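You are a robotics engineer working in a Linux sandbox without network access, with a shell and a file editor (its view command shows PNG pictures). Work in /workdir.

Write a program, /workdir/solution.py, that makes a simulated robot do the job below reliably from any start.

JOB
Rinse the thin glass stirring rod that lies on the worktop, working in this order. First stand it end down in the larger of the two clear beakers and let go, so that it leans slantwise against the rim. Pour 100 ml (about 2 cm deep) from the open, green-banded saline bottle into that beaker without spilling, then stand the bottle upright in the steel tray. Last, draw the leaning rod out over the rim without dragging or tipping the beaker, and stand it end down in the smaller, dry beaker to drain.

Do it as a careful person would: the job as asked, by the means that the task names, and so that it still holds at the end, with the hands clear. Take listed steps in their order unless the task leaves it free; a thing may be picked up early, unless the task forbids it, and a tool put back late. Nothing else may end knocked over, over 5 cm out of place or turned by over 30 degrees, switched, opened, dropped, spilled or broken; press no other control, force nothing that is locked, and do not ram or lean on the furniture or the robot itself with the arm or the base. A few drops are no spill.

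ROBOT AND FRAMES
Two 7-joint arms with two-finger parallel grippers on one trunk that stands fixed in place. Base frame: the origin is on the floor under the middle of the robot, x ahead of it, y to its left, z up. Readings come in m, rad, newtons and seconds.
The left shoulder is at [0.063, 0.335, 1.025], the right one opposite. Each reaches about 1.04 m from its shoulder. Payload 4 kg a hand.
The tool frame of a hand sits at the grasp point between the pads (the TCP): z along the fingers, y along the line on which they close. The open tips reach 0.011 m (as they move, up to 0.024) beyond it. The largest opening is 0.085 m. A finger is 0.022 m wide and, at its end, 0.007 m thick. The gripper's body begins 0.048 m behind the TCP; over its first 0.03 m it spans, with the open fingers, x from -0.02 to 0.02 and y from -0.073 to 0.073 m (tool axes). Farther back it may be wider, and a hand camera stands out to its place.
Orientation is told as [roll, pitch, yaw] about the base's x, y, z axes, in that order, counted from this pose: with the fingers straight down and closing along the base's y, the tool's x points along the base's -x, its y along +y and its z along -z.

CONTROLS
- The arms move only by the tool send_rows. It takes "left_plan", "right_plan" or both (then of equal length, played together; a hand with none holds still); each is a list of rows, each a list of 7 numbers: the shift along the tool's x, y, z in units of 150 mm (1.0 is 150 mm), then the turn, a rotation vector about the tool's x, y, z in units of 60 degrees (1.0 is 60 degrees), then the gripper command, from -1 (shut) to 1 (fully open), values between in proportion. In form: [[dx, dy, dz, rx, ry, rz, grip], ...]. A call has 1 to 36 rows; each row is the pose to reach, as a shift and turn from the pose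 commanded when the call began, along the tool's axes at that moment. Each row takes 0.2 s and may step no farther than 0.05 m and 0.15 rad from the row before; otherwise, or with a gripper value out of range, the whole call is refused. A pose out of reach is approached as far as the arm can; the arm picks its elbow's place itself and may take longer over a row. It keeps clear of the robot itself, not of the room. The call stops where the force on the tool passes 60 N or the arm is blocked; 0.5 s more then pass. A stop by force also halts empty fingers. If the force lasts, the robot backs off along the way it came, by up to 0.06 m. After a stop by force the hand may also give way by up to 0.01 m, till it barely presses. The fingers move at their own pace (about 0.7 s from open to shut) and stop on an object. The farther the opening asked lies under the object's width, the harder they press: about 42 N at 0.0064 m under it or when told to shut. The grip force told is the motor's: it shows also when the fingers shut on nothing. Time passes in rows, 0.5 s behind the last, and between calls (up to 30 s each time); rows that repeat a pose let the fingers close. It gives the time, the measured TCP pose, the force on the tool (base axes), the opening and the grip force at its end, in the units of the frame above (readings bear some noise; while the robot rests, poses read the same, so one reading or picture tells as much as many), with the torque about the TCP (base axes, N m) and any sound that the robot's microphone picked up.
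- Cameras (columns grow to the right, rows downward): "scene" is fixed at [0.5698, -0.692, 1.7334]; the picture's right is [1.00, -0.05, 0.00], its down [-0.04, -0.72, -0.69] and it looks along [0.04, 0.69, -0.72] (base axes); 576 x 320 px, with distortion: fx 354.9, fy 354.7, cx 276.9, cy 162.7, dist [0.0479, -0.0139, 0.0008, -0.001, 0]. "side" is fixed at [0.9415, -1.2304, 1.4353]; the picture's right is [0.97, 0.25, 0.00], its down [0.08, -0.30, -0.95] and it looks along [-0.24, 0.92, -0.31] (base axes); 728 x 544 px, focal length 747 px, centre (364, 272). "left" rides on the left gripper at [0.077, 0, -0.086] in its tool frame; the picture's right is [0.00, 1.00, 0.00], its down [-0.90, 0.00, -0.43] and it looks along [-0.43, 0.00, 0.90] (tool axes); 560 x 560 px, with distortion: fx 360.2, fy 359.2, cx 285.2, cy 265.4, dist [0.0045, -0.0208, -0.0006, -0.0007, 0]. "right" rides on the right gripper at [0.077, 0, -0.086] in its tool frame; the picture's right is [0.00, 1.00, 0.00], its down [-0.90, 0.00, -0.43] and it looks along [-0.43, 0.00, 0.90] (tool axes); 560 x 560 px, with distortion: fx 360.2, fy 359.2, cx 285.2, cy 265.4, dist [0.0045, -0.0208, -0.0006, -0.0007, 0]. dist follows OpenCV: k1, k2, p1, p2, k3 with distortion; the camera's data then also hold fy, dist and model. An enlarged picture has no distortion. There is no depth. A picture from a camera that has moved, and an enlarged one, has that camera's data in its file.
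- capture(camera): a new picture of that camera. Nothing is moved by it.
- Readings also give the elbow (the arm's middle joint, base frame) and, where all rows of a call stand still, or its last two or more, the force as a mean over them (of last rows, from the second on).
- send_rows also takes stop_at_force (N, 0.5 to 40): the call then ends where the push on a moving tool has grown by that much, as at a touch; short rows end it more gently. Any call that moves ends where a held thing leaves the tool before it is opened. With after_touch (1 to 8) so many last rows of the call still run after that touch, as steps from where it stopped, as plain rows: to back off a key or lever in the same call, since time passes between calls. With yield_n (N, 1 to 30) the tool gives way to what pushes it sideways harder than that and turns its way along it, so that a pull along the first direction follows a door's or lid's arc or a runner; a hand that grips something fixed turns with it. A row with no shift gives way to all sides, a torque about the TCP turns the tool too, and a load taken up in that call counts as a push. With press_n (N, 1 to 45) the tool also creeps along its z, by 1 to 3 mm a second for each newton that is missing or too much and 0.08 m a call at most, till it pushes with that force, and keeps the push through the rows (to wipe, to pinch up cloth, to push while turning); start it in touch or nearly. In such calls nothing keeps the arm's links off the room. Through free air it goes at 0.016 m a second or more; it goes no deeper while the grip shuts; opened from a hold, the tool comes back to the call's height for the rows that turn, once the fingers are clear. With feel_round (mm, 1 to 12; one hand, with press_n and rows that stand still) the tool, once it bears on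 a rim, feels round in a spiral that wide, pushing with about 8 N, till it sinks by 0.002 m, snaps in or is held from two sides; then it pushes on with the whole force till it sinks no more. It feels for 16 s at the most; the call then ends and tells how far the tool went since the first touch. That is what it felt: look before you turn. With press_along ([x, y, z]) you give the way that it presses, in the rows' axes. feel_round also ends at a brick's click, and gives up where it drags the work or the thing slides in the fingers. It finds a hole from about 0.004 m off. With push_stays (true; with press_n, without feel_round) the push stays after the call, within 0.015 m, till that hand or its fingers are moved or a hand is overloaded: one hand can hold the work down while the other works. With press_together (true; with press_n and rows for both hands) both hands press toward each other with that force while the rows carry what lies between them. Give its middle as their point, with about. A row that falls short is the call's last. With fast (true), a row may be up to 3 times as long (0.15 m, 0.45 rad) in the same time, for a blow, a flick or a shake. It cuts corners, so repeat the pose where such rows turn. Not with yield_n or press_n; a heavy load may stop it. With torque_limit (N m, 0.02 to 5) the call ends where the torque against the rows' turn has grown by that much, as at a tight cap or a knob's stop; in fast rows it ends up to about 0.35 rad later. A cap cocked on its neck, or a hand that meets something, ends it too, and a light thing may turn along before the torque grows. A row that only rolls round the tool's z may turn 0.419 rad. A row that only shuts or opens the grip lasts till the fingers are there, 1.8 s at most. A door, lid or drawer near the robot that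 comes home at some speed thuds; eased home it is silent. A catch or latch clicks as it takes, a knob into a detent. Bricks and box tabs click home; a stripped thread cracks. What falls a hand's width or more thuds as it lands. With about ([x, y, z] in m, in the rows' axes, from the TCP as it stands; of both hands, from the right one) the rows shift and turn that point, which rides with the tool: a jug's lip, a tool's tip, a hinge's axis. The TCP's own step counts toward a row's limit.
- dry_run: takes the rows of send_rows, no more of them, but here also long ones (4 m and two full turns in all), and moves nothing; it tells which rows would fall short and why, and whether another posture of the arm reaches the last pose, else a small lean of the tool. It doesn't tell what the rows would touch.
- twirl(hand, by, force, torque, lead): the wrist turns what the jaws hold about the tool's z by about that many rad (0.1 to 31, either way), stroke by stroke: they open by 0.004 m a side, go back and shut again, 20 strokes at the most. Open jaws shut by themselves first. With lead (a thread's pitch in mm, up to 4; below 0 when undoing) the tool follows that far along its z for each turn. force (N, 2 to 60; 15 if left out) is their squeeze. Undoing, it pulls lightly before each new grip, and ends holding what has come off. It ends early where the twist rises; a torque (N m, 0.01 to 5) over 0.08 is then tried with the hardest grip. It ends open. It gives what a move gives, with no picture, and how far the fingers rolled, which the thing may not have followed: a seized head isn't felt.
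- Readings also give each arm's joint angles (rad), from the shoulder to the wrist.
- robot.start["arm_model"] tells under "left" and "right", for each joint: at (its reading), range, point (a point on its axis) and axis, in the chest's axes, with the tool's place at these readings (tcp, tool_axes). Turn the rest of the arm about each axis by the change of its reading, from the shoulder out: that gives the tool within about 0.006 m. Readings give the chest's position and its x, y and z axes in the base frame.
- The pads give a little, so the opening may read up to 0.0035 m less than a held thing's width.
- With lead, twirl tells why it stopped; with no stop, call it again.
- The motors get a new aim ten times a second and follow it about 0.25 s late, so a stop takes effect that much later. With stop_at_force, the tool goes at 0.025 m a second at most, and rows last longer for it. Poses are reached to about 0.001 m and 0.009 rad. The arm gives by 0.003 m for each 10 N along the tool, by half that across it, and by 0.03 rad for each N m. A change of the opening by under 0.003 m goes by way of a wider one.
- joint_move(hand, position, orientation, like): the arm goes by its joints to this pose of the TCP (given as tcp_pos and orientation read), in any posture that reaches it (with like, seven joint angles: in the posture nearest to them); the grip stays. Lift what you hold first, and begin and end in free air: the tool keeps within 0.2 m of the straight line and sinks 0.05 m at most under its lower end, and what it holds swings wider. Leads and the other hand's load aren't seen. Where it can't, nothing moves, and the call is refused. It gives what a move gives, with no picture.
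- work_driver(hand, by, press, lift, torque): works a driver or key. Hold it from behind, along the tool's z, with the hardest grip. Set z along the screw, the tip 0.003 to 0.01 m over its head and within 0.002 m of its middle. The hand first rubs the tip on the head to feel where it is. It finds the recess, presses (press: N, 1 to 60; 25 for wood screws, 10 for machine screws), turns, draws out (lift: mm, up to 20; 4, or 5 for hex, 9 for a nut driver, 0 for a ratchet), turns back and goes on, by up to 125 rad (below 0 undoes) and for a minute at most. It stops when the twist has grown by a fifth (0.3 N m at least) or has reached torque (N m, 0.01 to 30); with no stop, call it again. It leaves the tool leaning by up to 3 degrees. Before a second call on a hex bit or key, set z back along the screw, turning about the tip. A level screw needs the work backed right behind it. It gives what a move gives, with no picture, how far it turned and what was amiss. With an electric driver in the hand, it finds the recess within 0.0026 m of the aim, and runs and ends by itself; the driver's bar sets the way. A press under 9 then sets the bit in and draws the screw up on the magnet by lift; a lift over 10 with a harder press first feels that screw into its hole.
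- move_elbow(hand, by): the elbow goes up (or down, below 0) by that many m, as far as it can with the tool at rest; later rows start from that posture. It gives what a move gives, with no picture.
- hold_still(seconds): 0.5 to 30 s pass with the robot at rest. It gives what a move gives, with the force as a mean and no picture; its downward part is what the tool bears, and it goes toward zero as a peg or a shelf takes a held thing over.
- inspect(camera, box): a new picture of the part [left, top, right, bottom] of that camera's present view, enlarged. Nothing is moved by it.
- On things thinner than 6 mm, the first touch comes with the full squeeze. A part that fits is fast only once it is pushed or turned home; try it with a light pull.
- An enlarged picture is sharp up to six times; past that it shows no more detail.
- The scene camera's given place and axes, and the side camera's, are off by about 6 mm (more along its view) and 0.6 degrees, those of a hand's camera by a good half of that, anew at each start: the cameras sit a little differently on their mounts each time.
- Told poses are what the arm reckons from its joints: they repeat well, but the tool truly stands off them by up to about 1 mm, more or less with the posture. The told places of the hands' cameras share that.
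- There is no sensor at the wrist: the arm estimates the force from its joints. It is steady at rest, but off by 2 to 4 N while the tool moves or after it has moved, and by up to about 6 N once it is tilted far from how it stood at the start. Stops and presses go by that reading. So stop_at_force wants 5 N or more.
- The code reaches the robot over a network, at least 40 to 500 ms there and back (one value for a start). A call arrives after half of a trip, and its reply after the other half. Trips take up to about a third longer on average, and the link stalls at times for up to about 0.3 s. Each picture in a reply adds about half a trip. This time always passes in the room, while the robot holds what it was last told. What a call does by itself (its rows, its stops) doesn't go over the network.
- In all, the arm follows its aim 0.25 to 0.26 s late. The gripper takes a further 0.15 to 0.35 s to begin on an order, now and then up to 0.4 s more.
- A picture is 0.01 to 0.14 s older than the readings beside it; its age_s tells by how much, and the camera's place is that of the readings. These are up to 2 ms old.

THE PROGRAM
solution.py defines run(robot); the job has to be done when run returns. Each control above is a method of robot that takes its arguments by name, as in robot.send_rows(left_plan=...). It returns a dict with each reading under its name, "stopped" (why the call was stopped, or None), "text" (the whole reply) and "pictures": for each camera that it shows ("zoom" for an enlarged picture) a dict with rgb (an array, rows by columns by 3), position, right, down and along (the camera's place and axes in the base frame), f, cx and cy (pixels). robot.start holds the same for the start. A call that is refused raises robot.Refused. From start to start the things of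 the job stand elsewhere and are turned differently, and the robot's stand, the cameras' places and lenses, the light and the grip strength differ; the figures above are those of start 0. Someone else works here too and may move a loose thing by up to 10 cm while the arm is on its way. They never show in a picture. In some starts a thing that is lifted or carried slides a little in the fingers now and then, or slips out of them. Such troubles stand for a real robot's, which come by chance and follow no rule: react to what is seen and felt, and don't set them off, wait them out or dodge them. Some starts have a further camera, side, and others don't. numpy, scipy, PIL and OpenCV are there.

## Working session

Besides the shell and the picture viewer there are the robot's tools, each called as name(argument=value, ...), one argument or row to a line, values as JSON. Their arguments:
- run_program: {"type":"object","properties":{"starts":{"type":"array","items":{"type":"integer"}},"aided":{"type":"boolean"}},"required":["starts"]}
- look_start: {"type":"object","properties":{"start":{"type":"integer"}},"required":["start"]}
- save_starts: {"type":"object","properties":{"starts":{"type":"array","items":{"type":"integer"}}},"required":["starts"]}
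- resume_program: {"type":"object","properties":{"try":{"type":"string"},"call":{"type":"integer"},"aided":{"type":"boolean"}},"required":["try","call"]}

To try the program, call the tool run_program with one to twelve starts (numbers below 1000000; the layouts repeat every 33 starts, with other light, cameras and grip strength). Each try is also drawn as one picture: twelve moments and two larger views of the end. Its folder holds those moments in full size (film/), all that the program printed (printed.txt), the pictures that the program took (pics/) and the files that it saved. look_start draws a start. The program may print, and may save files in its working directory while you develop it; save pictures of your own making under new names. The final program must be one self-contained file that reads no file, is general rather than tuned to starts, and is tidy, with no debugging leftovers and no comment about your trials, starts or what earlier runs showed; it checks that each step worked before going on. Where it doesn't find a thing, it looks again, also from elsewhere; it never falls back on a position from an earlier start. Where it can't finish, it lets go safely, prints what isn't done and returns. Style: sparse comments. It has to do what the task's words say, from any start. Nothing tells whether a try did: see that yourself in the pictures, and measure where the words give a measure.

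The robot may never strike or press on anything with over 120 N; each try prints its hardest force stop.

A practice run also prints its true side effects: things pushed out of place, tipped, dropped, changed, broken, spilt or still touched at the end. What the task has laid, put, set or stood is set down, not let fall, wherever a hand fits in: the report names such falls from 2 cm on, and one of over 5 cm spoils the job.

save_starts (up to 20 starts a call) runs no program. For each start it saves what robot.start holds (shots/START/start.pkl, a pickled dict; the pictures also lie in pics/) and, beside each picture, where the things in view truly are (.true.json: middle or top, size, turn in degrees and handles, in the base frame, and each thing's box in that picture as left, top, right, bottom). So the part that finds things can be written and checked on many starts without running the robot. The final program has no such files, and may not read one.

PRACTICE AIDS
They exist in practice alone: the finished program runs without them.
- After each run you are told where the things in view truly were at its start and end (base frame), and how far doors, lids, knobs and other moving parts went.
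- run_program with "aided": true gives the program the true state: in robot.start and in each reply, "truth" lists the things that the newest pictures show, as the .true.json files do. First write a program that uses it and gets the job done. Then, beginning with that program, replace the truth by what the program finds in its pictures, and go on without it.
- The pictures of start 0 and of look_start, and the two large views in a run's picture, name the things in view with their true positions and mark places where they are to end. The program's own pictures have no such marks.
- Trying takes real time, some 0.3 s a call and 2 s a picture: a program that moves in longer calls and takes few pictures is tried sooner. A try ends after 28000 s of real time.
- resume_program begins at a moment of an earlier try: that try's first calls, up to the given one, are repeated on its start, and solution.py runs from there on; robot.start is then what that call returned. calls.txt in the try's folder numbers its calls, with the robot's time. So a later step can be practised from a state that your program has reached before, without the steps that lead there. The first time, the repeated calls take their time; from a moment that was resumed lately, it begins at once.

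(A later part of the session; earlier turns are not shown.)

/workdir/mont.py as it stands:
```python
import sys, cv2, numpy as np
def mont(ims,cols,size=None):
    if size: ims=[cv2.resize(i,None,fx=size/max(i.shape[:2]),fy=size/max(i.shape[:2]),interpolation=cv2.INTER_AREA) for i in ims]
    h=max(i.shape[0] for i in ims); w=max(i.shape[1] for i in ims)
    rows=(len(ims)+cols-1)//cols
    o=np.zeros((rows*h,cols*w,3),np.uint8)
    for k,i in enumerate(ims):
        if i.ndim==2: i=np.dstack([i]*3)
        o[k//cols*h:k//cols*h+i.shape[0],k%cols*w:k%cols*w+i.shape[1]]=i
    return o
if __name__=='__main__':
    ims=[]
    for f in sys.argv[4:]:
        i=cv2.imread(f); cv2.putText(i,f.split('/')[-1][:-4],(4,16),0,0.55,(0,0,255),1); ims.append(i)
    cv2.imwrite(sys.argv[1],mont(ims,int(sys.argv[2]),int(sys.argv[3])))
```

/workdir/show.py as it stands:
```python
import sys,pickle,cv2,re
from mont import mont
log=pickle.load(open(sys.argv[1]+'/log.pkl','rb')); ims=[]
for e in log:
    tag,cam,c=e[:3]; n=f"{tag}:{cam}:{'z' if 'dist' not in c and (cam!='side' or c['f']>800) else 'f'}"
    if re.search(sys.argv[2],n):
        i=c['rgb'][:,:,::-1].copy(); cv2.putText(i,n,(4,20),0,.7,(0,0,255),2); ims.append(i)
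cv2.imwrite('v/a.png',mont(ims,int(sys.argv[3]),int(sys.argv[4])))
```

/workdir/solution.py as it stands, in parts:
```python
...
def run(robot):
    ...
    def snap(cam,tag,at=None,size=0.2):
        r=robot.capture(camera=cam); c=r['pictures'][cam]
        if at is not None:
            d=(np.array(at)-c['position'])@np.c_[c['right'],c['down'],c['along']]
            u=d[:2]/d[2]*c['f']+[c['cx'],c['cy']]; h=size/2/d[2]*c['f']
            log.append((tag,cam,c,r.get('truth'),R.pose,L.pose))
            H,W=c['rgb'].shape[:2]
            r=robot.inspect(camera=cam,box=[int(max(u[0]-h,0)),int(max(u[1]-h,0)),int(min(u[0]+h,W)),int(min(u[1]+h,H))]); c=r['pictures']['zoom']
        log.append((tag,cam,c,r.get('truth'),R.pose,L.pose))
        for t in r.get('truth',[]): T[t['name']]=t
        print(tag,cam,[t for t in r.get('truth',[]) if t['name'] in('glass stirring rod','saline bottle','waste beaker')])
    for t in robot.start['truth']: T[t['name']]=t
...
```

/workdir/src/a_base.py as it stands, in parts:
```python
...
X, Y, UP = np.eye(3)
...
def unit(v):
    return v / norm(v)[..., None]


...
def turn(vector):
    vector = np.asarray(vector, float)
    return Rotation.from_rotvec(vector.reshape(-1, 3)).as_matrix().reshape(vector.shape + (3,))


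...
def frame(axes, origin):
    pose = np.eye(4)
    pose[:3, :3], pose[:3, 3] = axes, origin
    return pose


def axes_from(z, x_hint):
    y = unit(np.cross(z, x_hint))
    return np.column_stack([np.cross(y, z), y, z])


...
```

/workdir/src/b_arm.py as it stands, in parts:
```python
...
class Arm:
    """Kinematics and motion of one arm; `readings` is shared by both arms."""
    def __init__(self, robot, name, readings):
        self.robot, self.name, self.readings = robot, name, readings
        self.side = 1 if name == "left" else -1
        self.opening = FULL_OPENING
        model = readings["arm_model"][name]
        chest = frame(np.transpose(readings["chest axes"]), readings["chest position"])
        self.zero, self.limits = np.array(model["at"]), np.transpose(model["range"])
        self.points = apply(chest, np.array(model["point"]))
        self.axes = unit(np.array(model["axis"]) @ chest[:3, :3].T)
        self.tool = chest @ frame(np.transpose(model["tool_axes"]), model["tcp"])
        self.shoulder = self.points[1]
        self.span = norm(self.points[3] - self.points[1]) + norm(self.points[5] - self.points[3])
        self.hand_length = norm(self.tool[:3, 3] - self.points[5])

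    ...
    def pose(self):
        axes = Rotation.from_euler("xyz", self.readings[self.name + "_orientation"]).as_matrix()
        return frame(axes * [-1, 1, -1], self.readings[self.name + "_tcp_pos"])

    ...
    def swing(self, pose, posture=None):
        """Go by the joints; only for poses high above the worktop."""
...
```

View /workdir/v/b.png

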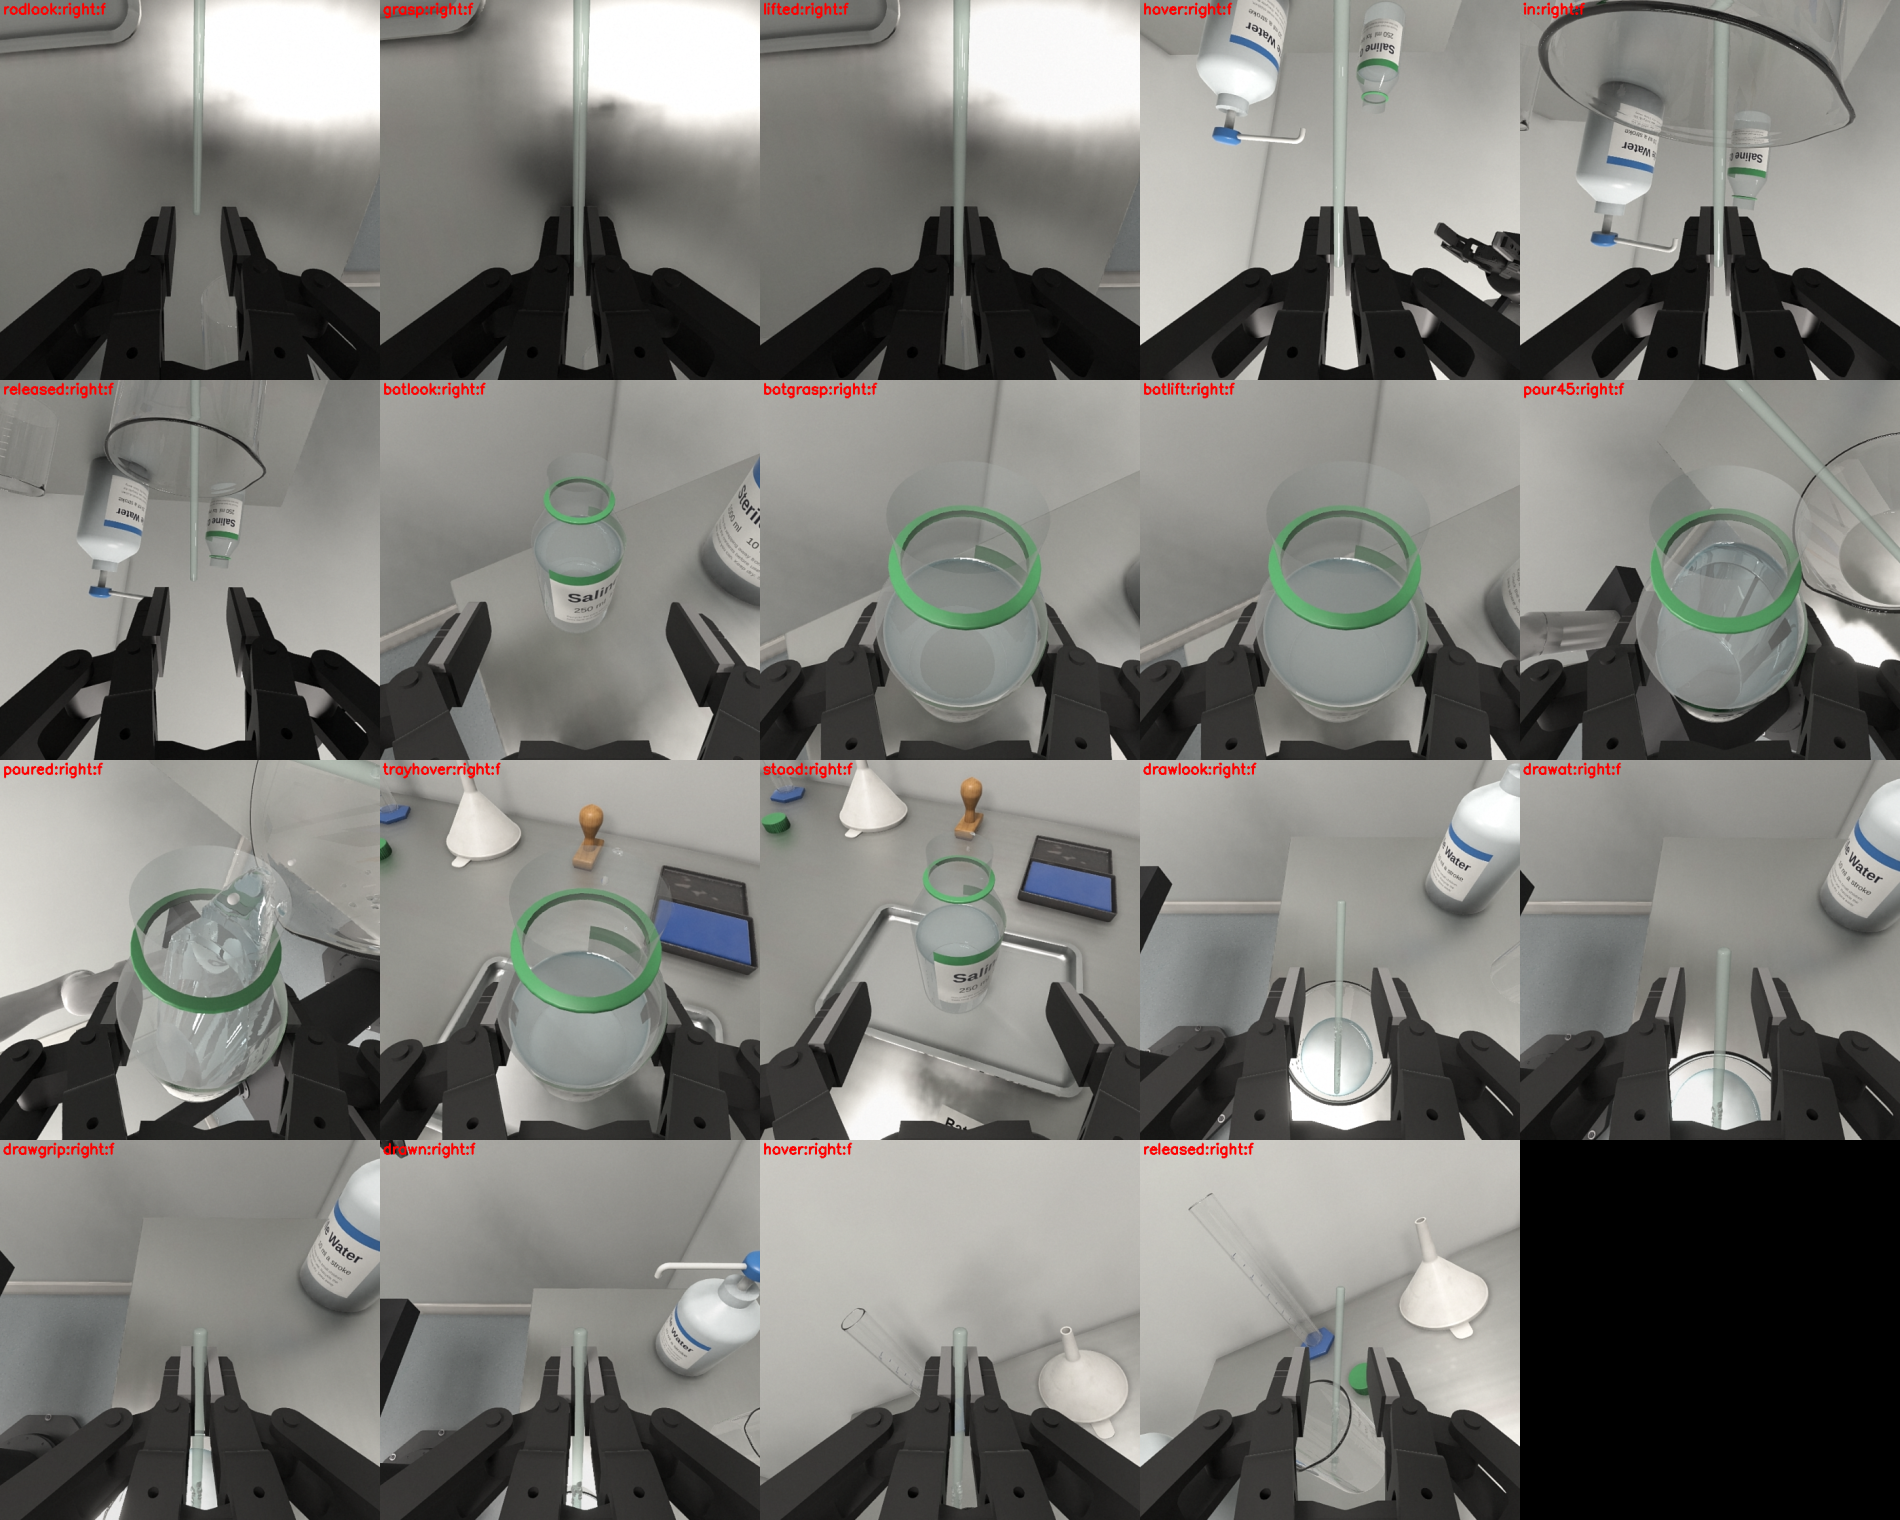

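View /workdir/v/a.png

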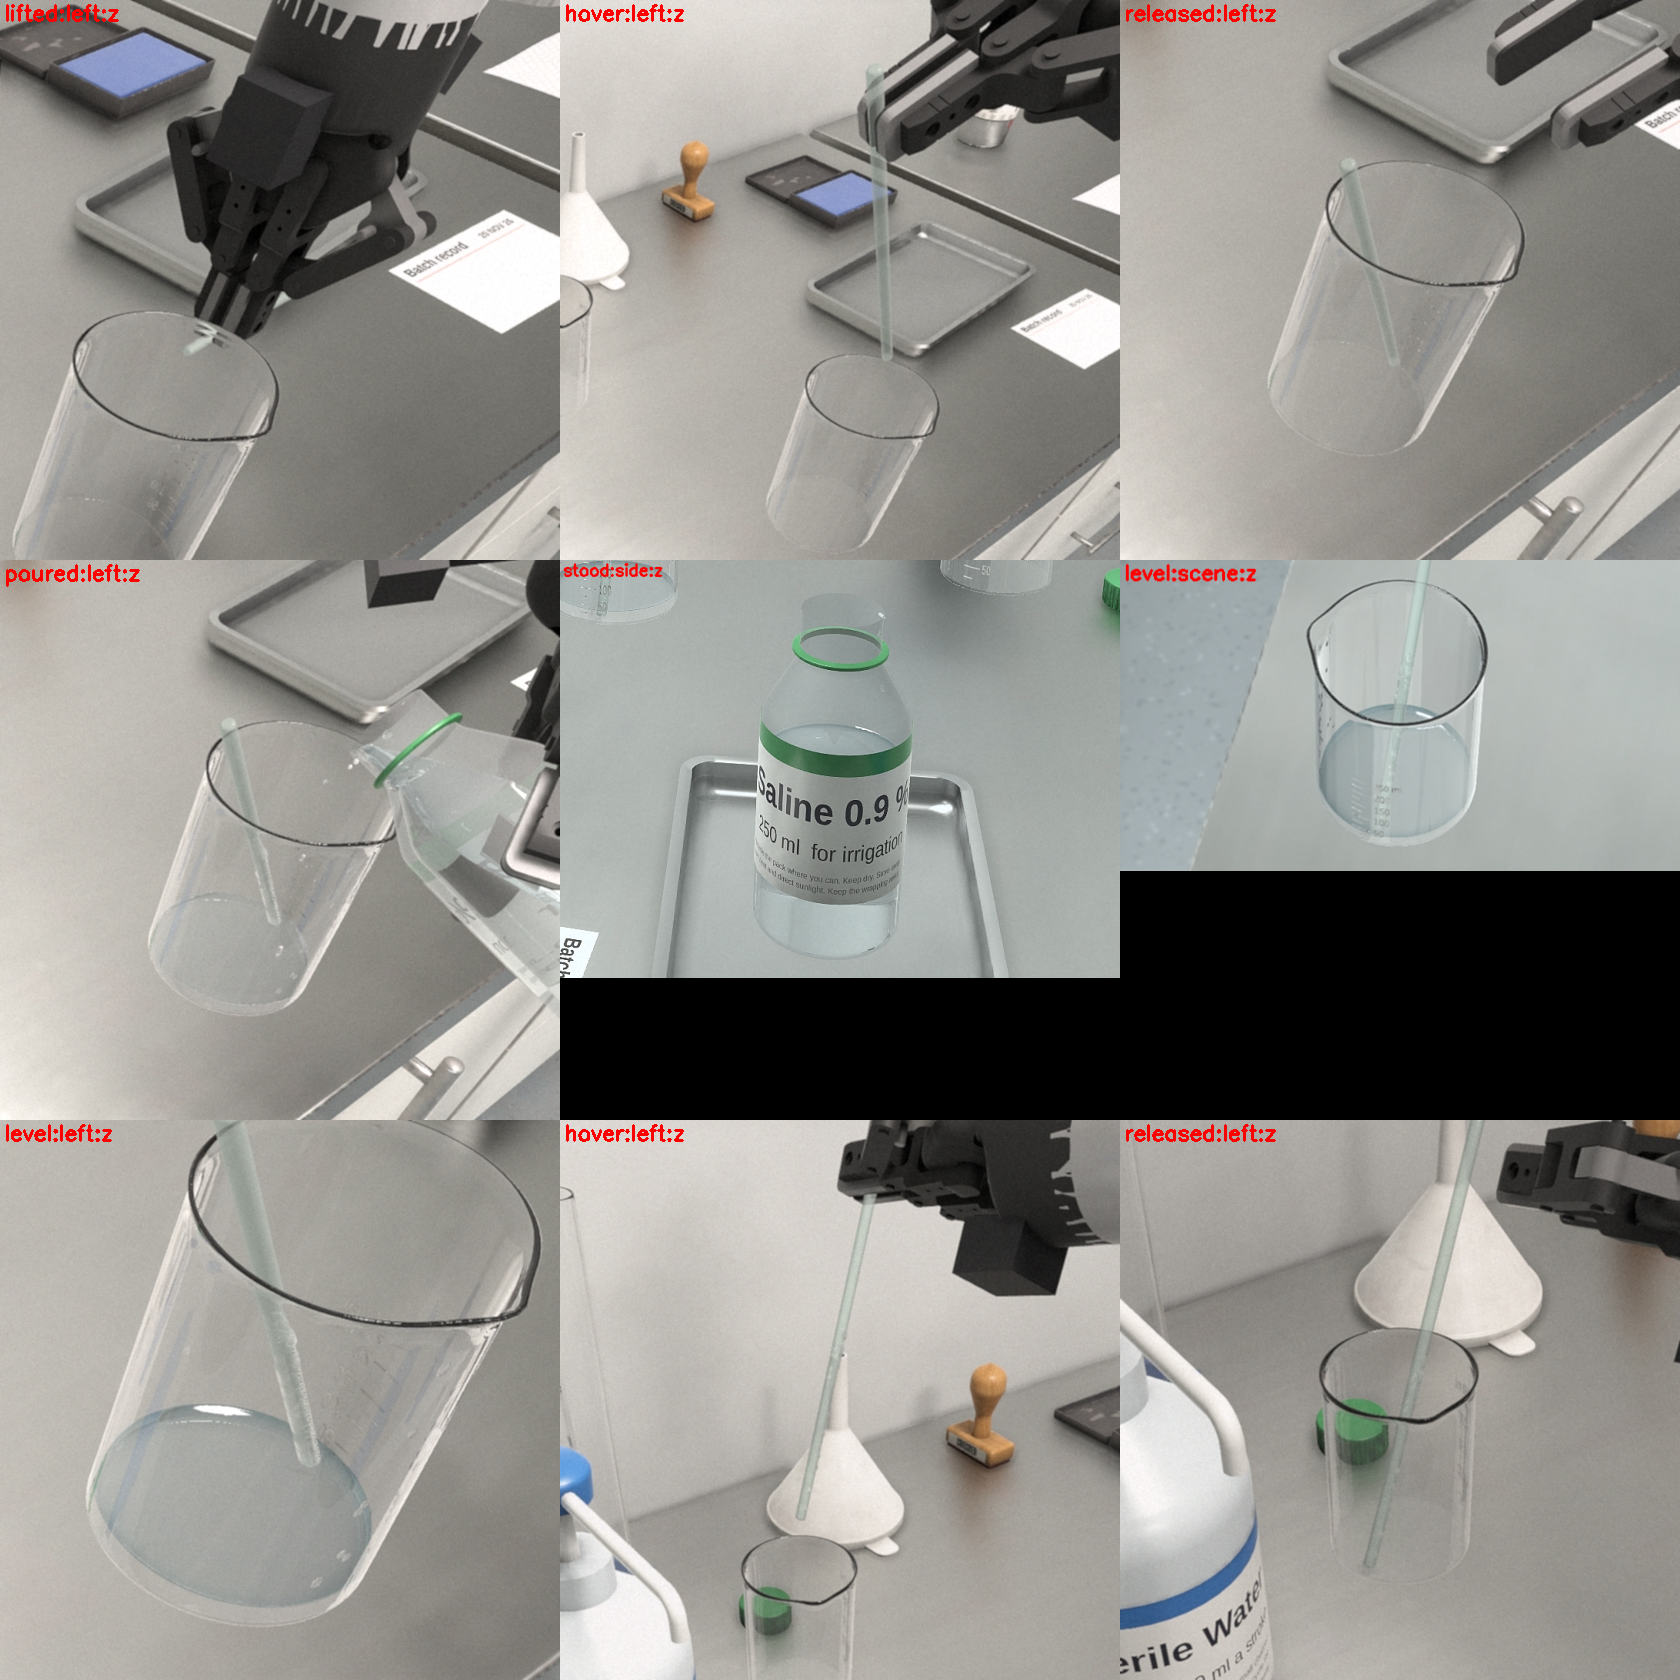

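```bash
cd /workdir; cat > src/x_survey.py <<'E'
import pickle
def run(robot):
    rd=dict(robot.start); R=Arm(robot,'right',rd); L=Arm(robot,'left',rd); log=[]
    cams=robot.start['pictures']
    def cp(c): return frame(np.c_[c['right'],c['down'],c['along']],c['position'])
    mount={a.name:np.linalg.inv(a.pose)@cp(cams[a.name]) for a in (R,L)}
    def snap(cam,tag,pts=None):
        if pts is None: r=robot.capture(camera=cam); c=r['pictures'][cam]
        else:
            c=cams[cam]; P=cp(c) if cam not in mount else (R if cam=='right' else L).pose@mount[cam]
            d=(np.array(pts)-P[:3,3])@P[:3,:3]; u=d[:,:2]/d[:,2:]*c['f']+[c['cx'],c['cy']]
            H,W=c['rgb'].shape[:2]; u=np.clip(u,0,[W,H])
            r=robot.inspect(camera=cam,box=[int(x) for x in [*u.min(0),*u.max(0)]]); c=r['pictures']['zoom']
        log.append((tag,cam,c,r.get('truth'),R.pose,L.pose))
    def station(a,place,roll):
        place=np.array(place)*[1,a.side,1]; along=unit(np.array([.72,0,.87])-place)
        cam=frame(axes_from(along,np.cross(along,UP))@turn(np.radians(roll*a.side)*UP),place)
        return cam@np.linalg.inv(mount[a.name])
    T={t['name']:t for t in robot.start['truth']}
    cube=np.array(list(product((-1,1),repeat=3)))
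    try:
        snap('scene','s',[.76,0,.95]+cube*[.24,.4,.08])
        for a in (L,R):
            for k,(pl,roll) in enumerate([((.54,0,1.38),35),((.58,.36,1.32),-35),((.42,.2,1.33),0)]+[((.44,.44,1.5),0)]*(a is L)):
                p=station(a,pl,roll); a.swing(p); print(a.name,p[:3,3],a.joints); snap(a.name,'s%d'%k)
        snap('right','bot',T['saline bottle']['centre']+cube*[.03,.03,.075])
    except Exception as e:
        import traceback; traceback.print_exc(); print(repr(e),rd['text'])
    pickle.dump(log,open('log.pkl','wb'))
E
cat src/a_base.py src/b_arm.py src/x_survey.py > solution.py
```

```text
(no output)
```

run_program(
  starts=[33,34,35],
  aided=true,
)

```text
start 33: the program ran to its end; ended at 38 s after 16 calls; force stops 0; side effects: none; picture: runs/005_start33/film.png
truly, at the start (base frame, m): glass stirring rod middle [0.7, -0.18, 0.873], turned 180.0 degrees; waste beaker middle [0.769, 0.0, 0.927], turned -178.0 degrees; saline bottle middle [0.888, -0.064, 0.941], turned -154.0 degrees; spare steel tray top [0.9, -0.222, 0.873], turned -90.0 degrees; lab beaker middle [0.962, 0.148, 0.917], turned 2.0 degrees
truly, at the end (base frame, m): glass stirring rod middle [0.7, -0.18, 0.873], turned 180.0 degrees; waste beaker middle [0.769, 0.0, 0.927], turned -178.0 degrees; saline bottle middle [0.888, -0.064, 0.941], turned -154.0 degrees; spare steel tray top [0.9, -0.222, 0.873], turned -90.0 degrees; lab beaker middle [0.962, 0.148, 0.917], turned 2.0 degrees
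truly, parts that move: water dispenser pump slides from 0 (shut) to 24 (open) mm: -0 at the start, -0 to -0 on the way, -0 at the end
left [0.55092653 0.01871849 1.26716991] [ 0.691  0.162  0.028  1.232  0.227  1.037 -0.054]
left [0.58067779 0.30527511 1.21897957] [-0.506  0.236  0.     1.571 -1.131  1.339  1.286]
left [0.45466752 0.17653279 1.22300536] [-5.000e-03 -3.530e-01  2.000e-03  2.112e+00 -1.033e+00  6.230e-01
  1.229e+00]
left [0.46375031 0.40212708 1.39416067] [-0.888  0.234  0.002  1.049 -1.216  1.974  1.421]
right [ 0.55161746 -0.01846431  1.26680205] [ 0.681  0.162  0.016  1.236  0.229  1.031 -0.049]
right [ 0.58131179 -0.30477675  1.21881529] [-0.475  0.237  0.04   1.576 -1.145  1.346  1.297]
right [ 0.45539575 -0.17616181  1.22290867] [-0.005 -0.349  0.     2.11  -1.033  0.621  1.229]

start 34: the program ran to its end; ended at 39 s after 16 calls; force stops 0; side effects: none; picture: runs/005_start34/film.png
truly, at the start (base frame, m): glass stirring rod middle [0.65, -0.13, 0.873], turned 180.0 degrees; waste beaker middle [0.663, 0.051, 0.927], turned 155.0 degrees; saline bottle middle [0.73, 0.182, 0.941], turned 17.0 degrees; spare steel tray top [0.85, -0.172, 0.873], turned -90.0 degrees; lab beaker middle [0.822, 0.17, 0.917], turned 180.0 degrees
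truly, at the end (base frame, m): glass stirring rod middle [0.65, -0.13, 0.873], turned 180.0 degrees; waste beaker middle [0.663, 0.051, 0.927], turned 155.0 degrees; saline bottle middle [0.73, 0.182, 0.941], turned 17.0 degrees; spare steel tray top [0.85, -0.172, 0.873], turned -90.0 degrees; lab beaker middle [0.822, 0.17, 0.917], turned 180.0 degrees; batch card middle [0.62, -0.33, 0.87], turned -92.0 degrees
truly, parts that move: water dispenser pump slides from 0 (shut) to 24 (open) mm: -0 at the start, -0 to -0 on the way, -0 at the end
left [0.55141599 0.01939297 1.26733647] [ 0.681  0.162  0.017  1.23   0.227  1.035 -0.045]
left [0.58122126 0.30585444 1.21867749] [-0.508  0.236  0.     1.574 -1.134  1.333  1.288]
left [0.45516546 0.17722125 1.22302335] [-0.038 -0.351 -0.016  2.108 -1.045  0.637  1.243]
left [0.46448376 0.40255597 1.39417952] [-0.888  0.234 -0.002  1.045 -1.213  1.972  1.426]
right [ 0.55127622 -0.01810045  1.26662416] [ 0.688  0.162  0.026  1.234  0.223  1.033 -0.052]
right [ 0.58093312 -0.30441935  1.21891201] [-0.497  0.236  0.007  1.574 -1.134  1.337  1.29 ]
right [ 0.45506931 -0.17575858  1.22280225] [-0.005 -0.351  0.     2.11  -1.033  0.623  1.229]

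start 35: the program ran to its end; ended at 42 s after 16 calls; force stops 0; side effects: none; picture: runs/005_start35/film.png
truly, at the start (base frame, m): glass stirring rod middle [0.7, -0.13, 0.873], turned 180.0 degrees; waste beaker middle [0.735, 0.123, 0.927], turned -68.0 degrees; saline bottle middle [0.666, 0.248, 0.941], turned 153.0 degrees; spare steel tray top [0.837, -0.318, 0.873], turned 98.0 degrees; lab beaker middle [0.856, 0.19, 0.917], turned -13.0 degrees
truly, at the end (base frame, m): glass stirring rod middle [0.7, -0.13, 0.873], turned 180.0 degrees; waste beaker middle [0.735, 0.123, 0.927], turned -68.0 degrees; saline bottle middle [0.666, 0.248, 0.941], turned 153.0 degrees; spare steel tray top [0.837, -0.318, 0.873], turned 98.0 degrees; lab beaker middle [0.856, 0.19, 0.917], turned -13.0 degrees; batch card middle [0.67, -0.33, 0.87], turned -92.0 degrees
truly, parts that move: water dispenser pump slides from 0 (shut) to 24 (open) mm: -0 at the start, -0 to -0 on the way, -0 at the end
left [0.55138082 0.01902414 1.26809668] [ 0.653  0.162 -0.019  1.232  0.239  1.037 -0.061]
left [0.58124025 0.30602759 1.21950504] [-0.482  0.236  0.031  1.571 -1.138  1.344  1.288]
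left [0.45495032 0.17715312 1.22383838] [-2.000e-03 -3.540e-01  3.000e-03  2.112e+00 -1.031e+00  6.200e-01
  1.230e+00]
left [0.46424779 0.40259891 1.39499048] [-0.874  0.236  0.019  1.04  -1.218  1.979  1.415]
right [ 0.55213572 -0.01867762  1.2672165 ] [ 0.698  0.164  0.04   1.232  0.222  1.033 -0.044]
right [ 0.58188088 -0.30513934  1.21899001] [-0.503  0.239  0.     1.567 -1.131  1.335  1.288]
right [ 0.45583602 -0.17651028  1.2233217 ] [ 2.000e-03 -3.490e-01  5.000e-03  2.112e+00 -1.038e+00  6.200e-01
  1.239e+00]
```

```bash
cd /workdir; python3 show.py runs/005_start34 '.' 3 480
```

```text
(no output)
```

View /workdir/v/a.png

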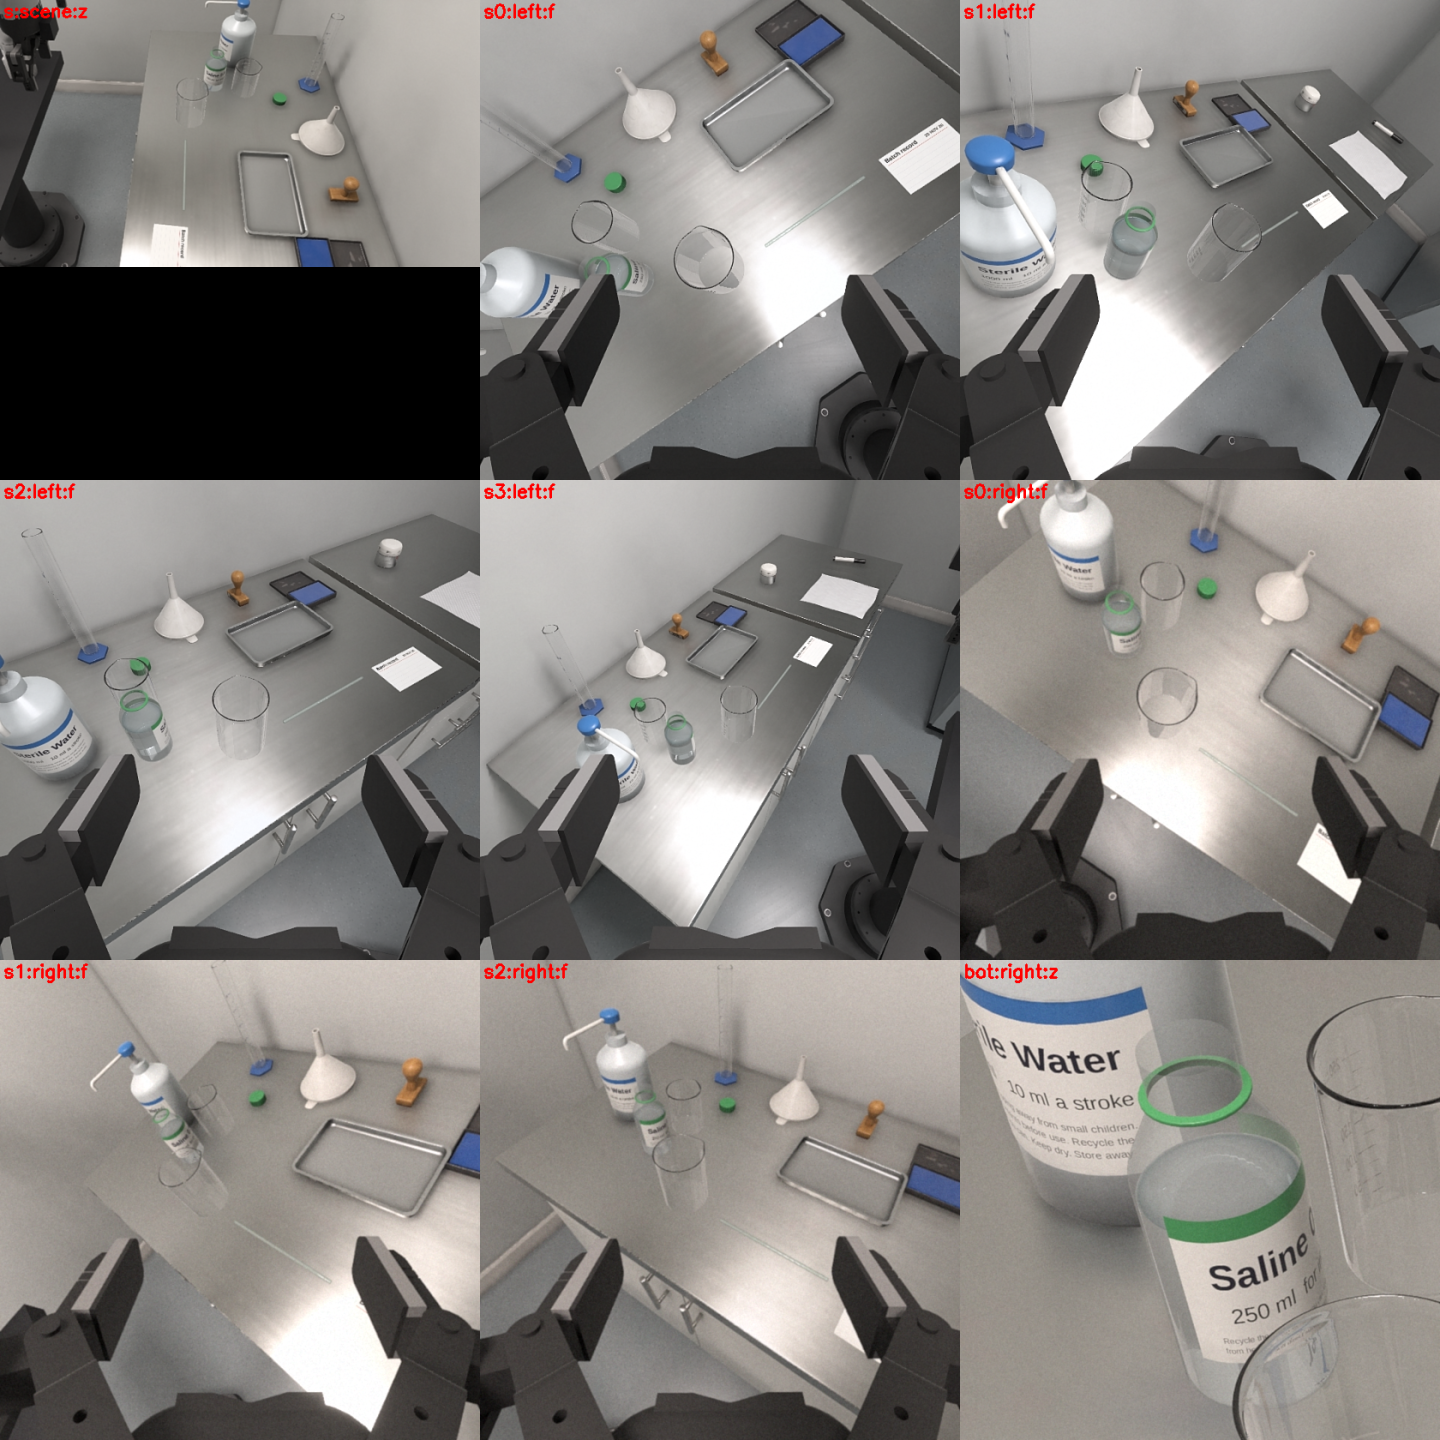

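```bash
cd /workdir; sed -i 's/ print(a.name,p\[:3,3\],a.joints);//' src/x_survey.py; cat src/a_base.py src/b_arm.py src/x_survey.py > solution.py
```

```text
(no output)
```

run_program(
  starts=[36,37,38,39,40,41,42,43,44,45,46,48],
  aided=true,
)

```text
start 36: the program ran to its end; ended at 40 s after 16 calls; force stops 0; side effects: none; picture: runs/006_start36/film.png
truly, at the start (base frame, m): glass stirring rod middle [0.65, -0.18, 0.873], turned 180.0 degrees; waste beaker middle [0.851, -0.028, 0.927], turned 106.0 degrees; saline bottle middle [0.691, 0.153, 0.941], turned -169.0 degrees; spare steel tray top [0.79, -0.189, 0.873], turned -7.0 degrees; lab beaker middle [0.927, 0.159, 0.917], turned 2.0 degrees
truly, at the end (base frame, m): glass stirring rod middle [0.65, -0.18, 0.873], turned 180.0 degrees; waste beaker middle [0.851, -0.028, 0.927], turned 106.0 degrees; saline bottle middle [0.691, 0.153, 0.941], turned -169.0 degrees; spare steel tray top [0.79, -0.189, 0.873], turned -7.0 degrees; lab beaker middle [0.927, 0.159, 0.917], turned 2.0 degrees; batch card middle [0.62, -0.38, 0.87], turned -92.0 degrees
truly, parts that move: water dispenser pump slides from 0 (shut) to 24 (open) mm: -0 at the start, -0 to -0 on the way, -0 at the end

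start 37: the program ran to its end; ended at 43 s after 16 calls; force stops 0; side effects: none; picture: runs/006_start37/film.png
truly, at the start (base frame, m): glass stirring rod middle [0.65, -0.18, 0.873], turned 180.0 degrees; waste beaker middle [0.814, -0.013, 0.927], turned -159.0 degrees; saline bottle middle [0.727, 0.111, 0.941], turned -77.0 degrees; spare steel tray top [0.791, -0.36, 0.873], turned -96.0 degrees; lab beaker middle [0.852, 0.159, 0.917], turned 177.0 degrees
truly, at the end (base frame, m): glass stirring rod middle [0.65, -0.18, 0.873], turned 180.0 degrees; waste beaker middle [0.814, -0.013, 0.927], turned -159.0 degrees; saline bottle middle [0.727, 0.111, 0.941], turned -77.0 degrees; spare steel tray top [0.791, -0.36, 0.873], turned -96.0 degrees; lab beaker middle [0.852, 0.159, 0.917], turned 177.0 degrees; batch card middle [0.62, -0.38, 0.87], turned -92.0 degrees
truly, parts that move: water dispenser pump slides from 0 (shut) to 24 (open) mm: -0 at the start, -0 to -0 on the way, -0 at the end

start 38: the program ran to its end; ended at 39 s after 16 calls; force stops 0; side effects: none; picture: runs/006_start38/film.png
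truly, at the start (base frame, m): glass stirring rod middle [0.65, -0.18, 0.873], turned 180.0 degrees; waste beaker middle [0.603, 0.018, 0.927], turned -1.0 degrees; saline bottle middle [0.617, 0.313, 0.941], turned 36.0 degrees; spare steel tray top [0.753, -0.296, 0.873], turned -86.0 degrees; lab beaker middle [0.836, 0.106, 0.917], turned -16.0 degrees
truly, at the end (base frame, m): glass stirring rod middle [0.65, -0.18, 0.873], turned 180.0 degrees; waste beaker middle [0.603, 0.018, 0.927], turned -1.0 degrees; saline bottle middle [0.617, 0.313, 0.941], turned 36.0 degrees; spare steel tray top [0.753, -0.296, 0.873], turned -86.0 degrees; lab beaker middle [0.836, 0.106, 0.917], turned -16.0 degrees; batch card middle [0.62, -0.38, 0.87], turned -92.0 degrees
truly, parts that move: water dispenser pump slides from 0 (shut) to 24 (open) mm: -0 at the start, -0 to -0 on the way, -0 at the end

start 39: the program ran to its end; ended at 46 s after 16 calls; force stops 0; side effects: none; picture: runs/006_start39/film.png
truly, at the start (base frame, m): glass stirring rod middle [0.65, -0.13, 0.873], turned 180.0 degrees; waste beaker middle [0.696, 0.07, 0.927], turned 86.0 degrees; saline bottle middle [0.556, 0.148, 0.941], turned -16.0 degrees; spare steel tray top [0.735, -0.221, 0.873], turned -90.0 degrees; lab beaker middle [0.839, 0.167, 0.917], turned -19.0 degrees
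truly, at the end (base frame, m): glass stirring rod middle [0.65, -0.13, 0.873], turned 180.0 degrees; waste beaker middle [0.696, 0.07, 0.927], turned 86.0 degrees; saline bottle middle [0.556, 0.148, 0.941], turned -16.0 degrees; spare steel tray top [0.735, -0.221, 0.873], turned -90.0 degrees; lab beaker middle [0.839, 0.167, 0.917], turned -19.0 degrees; batch card middle [0.62, -0.33, 0.87], turned -92.0 degrees
truly, parts that move: water dispenser pump slides from 0 (shut) to 24 (open) mm: -0 at the start, -0 to -0 on the way, -0 at the end

start 40: the program ran to its end; ended at 38 s after 16 calls; force stops 0; side effects: none; picture: runs/006_start40/film.png
truly, at the start (base frame, m): glass stirring rod middle [0.65, -0.18, 0.873], turned 180.0 degrees; waste beaker middle [0.714, -0.064, 0.927], turned -176.0 degrees; saline bottle middle [0.602, 0.094, 0.941], turned 11.0 degrees; spare steel tray top [0.85, -0.222, 0.873], turned -90.0 degrees; lab beaker middle [0.818, 0.088, 0.917], turned 153.0 degrees
truly, at the end (base frame, m): glass stirring rod middle [0.65, -0.18, 0.873], turned 180.0 degrees; waste beaker middle [0.714, -0.064, 0.927], turned -176.0 degrees; saline bottle middle [0.602, 0.094, 0.941], turned 11.0 degrees; spare steel tray top [0.85, -0.222, 0.873], turned -90.0 degrees; lab beaker middle [0.818, 0.088, 0.917], turned 153.0 degrees; batch card middle [0.62, -0.38, 0.87], turned -92.0 degrees
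truly, parts that move: water dispenser pump slides from 0 (shut) to 24 (open) mm: -0 at the start, -0 to -0 on the way, -0 at the end

start 41: the program ran to its end; ended at 41 s after 16 calls; force stops 0; side effects: none; picture: runs/006_start41/film.png
truly, at the start (base frame, m): glass stirring rod middle [0.65, -0.13, 0.873], turned 180.0 degrees; waste beaker middle [0.651, 0.059, 0.927], turned -3.0 degrees; saline bottle middle [0.623, 0.16, 0.941], turned -130.0 degrees; spare steel tray top [0.85, -0.172, 0.873], turned -90.0 degrees; lab beaker middle [0.819, 0.083, 0.917], turned 102.0 degrees
truly, at the end (base frame, m): glass stirring rod middle [0.65, -0.13, 0.873], turned 180.0 degrees; waste beaker middle [0.651, 0.059, 0.927], turned -3.0 degrees; saline bottle middle [0.623, 0.16, 0.941], turned -130.0 degrees; spare steel tray top [0.85, -0.172, 0.873], turned -90.0 degrees; lab beaker middle [0.819, 0.083, 0.917], turned 102.0 degrees; batch card middle [0.62, -0.33, 0.87], turned -92.0 degrees
truly, parts that move: water dispenser pump slides from 0 (shut) to 24 (open) mm: -0 at the start, -0 to -0 on the way, -0 at the end

start 42: the program ran to its end; ended at 39 s after 16 calls; force stops 0; side effects: none; picture: runs/006_start42/film.png
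truly, at the start (base frame, m): glass stirring rod middle [0.7, -0.23, 0.873], turned 180.0 degrees; waste beaker middle [0.614, 0.031, 0.927], turned 21.0 degrees; saline bottle middle [0.76, 0.059, 0.941], turned -49.0 degrees; spare steel tray top [0.855, -0.307, 0.873], turned 89.0 degrees; lab beaker middle [0.872, 0.083, 0.917], turned 13.0 degrees
truly, at the end (base frame, m): glass stirring rod middle [0.7, -0.23, 0.873], turned 180.0 degrees; waste beaker middle [0.614, 0.031, 0.927], turned 21.0 degrees; saline bottle middle [0.76, 0.059, 0.941], turned -49.0 degrees; spare steel tray top [0.855, -0.307, 0.873], turned 89.0 degrees; lab beaker middle [0.872, 0.083, 0.917], turned 13.0 degrees
truly, parts that move: water dispenser pump slides from 0 (shut) to 24 (open) mm: -0 at the start, -0 to -0 on the way, -0 at the end

start 43: the program ran to its end; ended at 40 s after 16 calls; force stops 0; side effects: none; picture: runs/006_start43/film.png
truly, at the start (base frame, m): glass stirring rod middle [0.65, -0.23, 0.873], turned 180.0 degrees; waste beaker middle [0.613, -0.053, 0.927], turned 24.0 degrees; saline bottle middle [0.642, 0.216, 0.941], turned 18.0 degrees; spare steel tray top [0.78, -0.148, 0.873], turned -90.0 degrees; lab beaker middle [0.702, 0.062, 0.917], turned -75.0 degrees
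truly, at the end (base frame, m): glass stirring rod middle [0.65, -0.23, 0.873], turned 180.0 degrees; waste beaker middle [0.613, -0.053, 0.927], turned 24.0 degrees; saline bottle middle [0.642, 0.216, 0.941], turned 18.0 degrees; spare steel tray top [0.78, -0.148, 0.873], turned -90.0 degrees; lab beaker middle [0.702, 0.062, 0.917], turned -75.0 degrees
truly, parts that move: water dispenser pump slides from 0 (shut) to 24 (open) mm: -0 at the start, -0 to -0 on the way, -0 at the end

start 44: the program ran to its end; ended at 42 s after 16 calls; force stops 0; side effects: none; picture: runs/006_start44/film.png
truly, at the start (base frame, m): glass stirring rod middle [0.7, -0.18, 0.873], turned 180.0 degrees; waste beaker middle [0.686, 0.008, 0.927], turned 127.0 degrees; saline bottle middle [0.717, 0.327, 0.941], turned 41.0 degrees; spare steel tray top [0.878, -0.195, 0.873], turned 179.0 degrees; lab beaker middle [0.87, 0.107, 0.917], turned -82.0 degrees
truly, at the end (base frame, m): glass stirring rod middle [0.7, -0.18, 0.873], turned 180.0 degrees; waste beaker middle [0.686, 0.008, 0.927], turned 127.0 degrees; saline bottle middle [0.717, 0.327, 0.941], turned 41.0 degrees; spare steel tray top [0.878, -0.195, 0.873], turned 179.0 degrees; lab beaker middle [0.87, 0.107, 0.917], turned -82.0 degrees
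truly, parts that move: water dispenser pump slides from 0 (shut) to 24 (open) mm: -0 at the start, -0 to -0 on the way, -0 at the end

start 45: the program ran to its end; ended at 40 s after 16 calls; force stops 0; side effects: none; picture: runs/006_start45/film.png
truly, at the start (base frame, m): glass stirring rod middle [0.65, -0.18, 0.873], turned 180.0 degrees; waste beaker middle [0.686, 0.112, 0.927], turned -56.0 degrees; saline bottle middle [0.572, 0.078, 0.941], turned -66.0 degrees; spare steel tray top [0.804, -0.156, 0.873], turned -176.0 degrees; lab beaker middle [0.841, 0.133, 0.917], turned 167.0 degrees
truly, at the end (base frame, m): glass stirring rod middle [0.65, -0.18, 0.873], turned 180.0 degrees; waste beaker middle [0.686, 0.112, 0.927], turned -56.0 degrees; saline bottle middle [0.572, 0.078, 0.941], turned -66.0 degrees; spare steel tray top [0.804, -0.156, 0.873], turned -176.0 degrees; lab beaker middle [0.841, 0.133, 0.917], turned 167.0 degrees; batch card middle [0.62, -0.38, 0.87], turned -92.0 degrees
truly, parts that move: water dispenser pump slides from 0 (shut) to 24 (open) mm: -0 at the start, -0 to -0 on the way, -0 at the end

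start 46: the program ran to its end; ended at 39 s after 16 calls; force stops 0; side effects: none; picture: runs/006_start46/film.png
truly, at the start (base frame, m): glass stirring rod middle [0.7, -0.13, 0.873], turned 180.0 degrees; waste beaker middle [0.786, 0.06, 0.927], turned -10.0 degrees; saline bottle middle [0.659, 0.205, 0.941], turned -117.0 degrees; spare steel tray top [0.817, -0.164, 0.873], turned -68.0 degrees; lab beaker middle [0.885, 0.173, 0.917], turned -123.0 degrees
truly, at the end (base frame, m): glass stirring rod middle [0.7, -0.13, 0.873], turned 180.0 degrees; waste beaker middle [0.786, 0.06, 0.927], turned -10.0 degrees; saline bottle middle [0.659, 0.205, 0.941], turned -117.0 degrees; spare steel tray top [0.817, -0.164, 0.873], turned -68.0 degrees; lab beaker middle [0.885, 0.173, 0.917], turned -123.0 degrees; batch card middle [0.67, -0.33, 0.87], turned -92.0 degrees
truly, parts that move: water dispenser pump slides from 0 (shut) to 24 (open) mm: -0 at the start, -0 to -0 on the way, -0 at the end

start 48: the program ran to its end; ended at 42 s after 16 calls; force stops 0; side effects: none; picture: runs/006_start48/film.png
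truly, at the start (base frame, m): glass stirring rod middle [0.65, -0.13, 0.873], turned 180.0 degrees; waste beaker middle [0.637, 0.141, 0.927], turned -175.0 degrees; saline bottle middle [0.61, 0.033, 0.941], turned -16.0 degrees; spare steel tray top [0.826, -0.126, 0.873], turned 90.0 degrees; lab beaker middle [0.8, 0.181, 0.917], turned 119.0 degrees
truly, at the end (base frame, m): glass stirring rod middle [0.65, -0.13, 0.873], turned 180.0 degrees; waste beaker middle [0.637, 0.141, 0.927], turned -175.0 degrees; saline bottle middle [0.61, 0.033, 0.941], turned -16.0 degrees; spare steel tray top [0.826, -0.126, 0.873], turned 90.0 degrees; lab beaker middle [0.8, 0.181, 0.917], turned 119.0 degrees; batch card middle [0.62, -0.33, 0.87], turned -92.0 degrees
truly, parts that move: water dispenser pump slides from 0 (shut) to 24 (open) mm: -0 at the start, -0 to -0 on the way, -0 at the end
```

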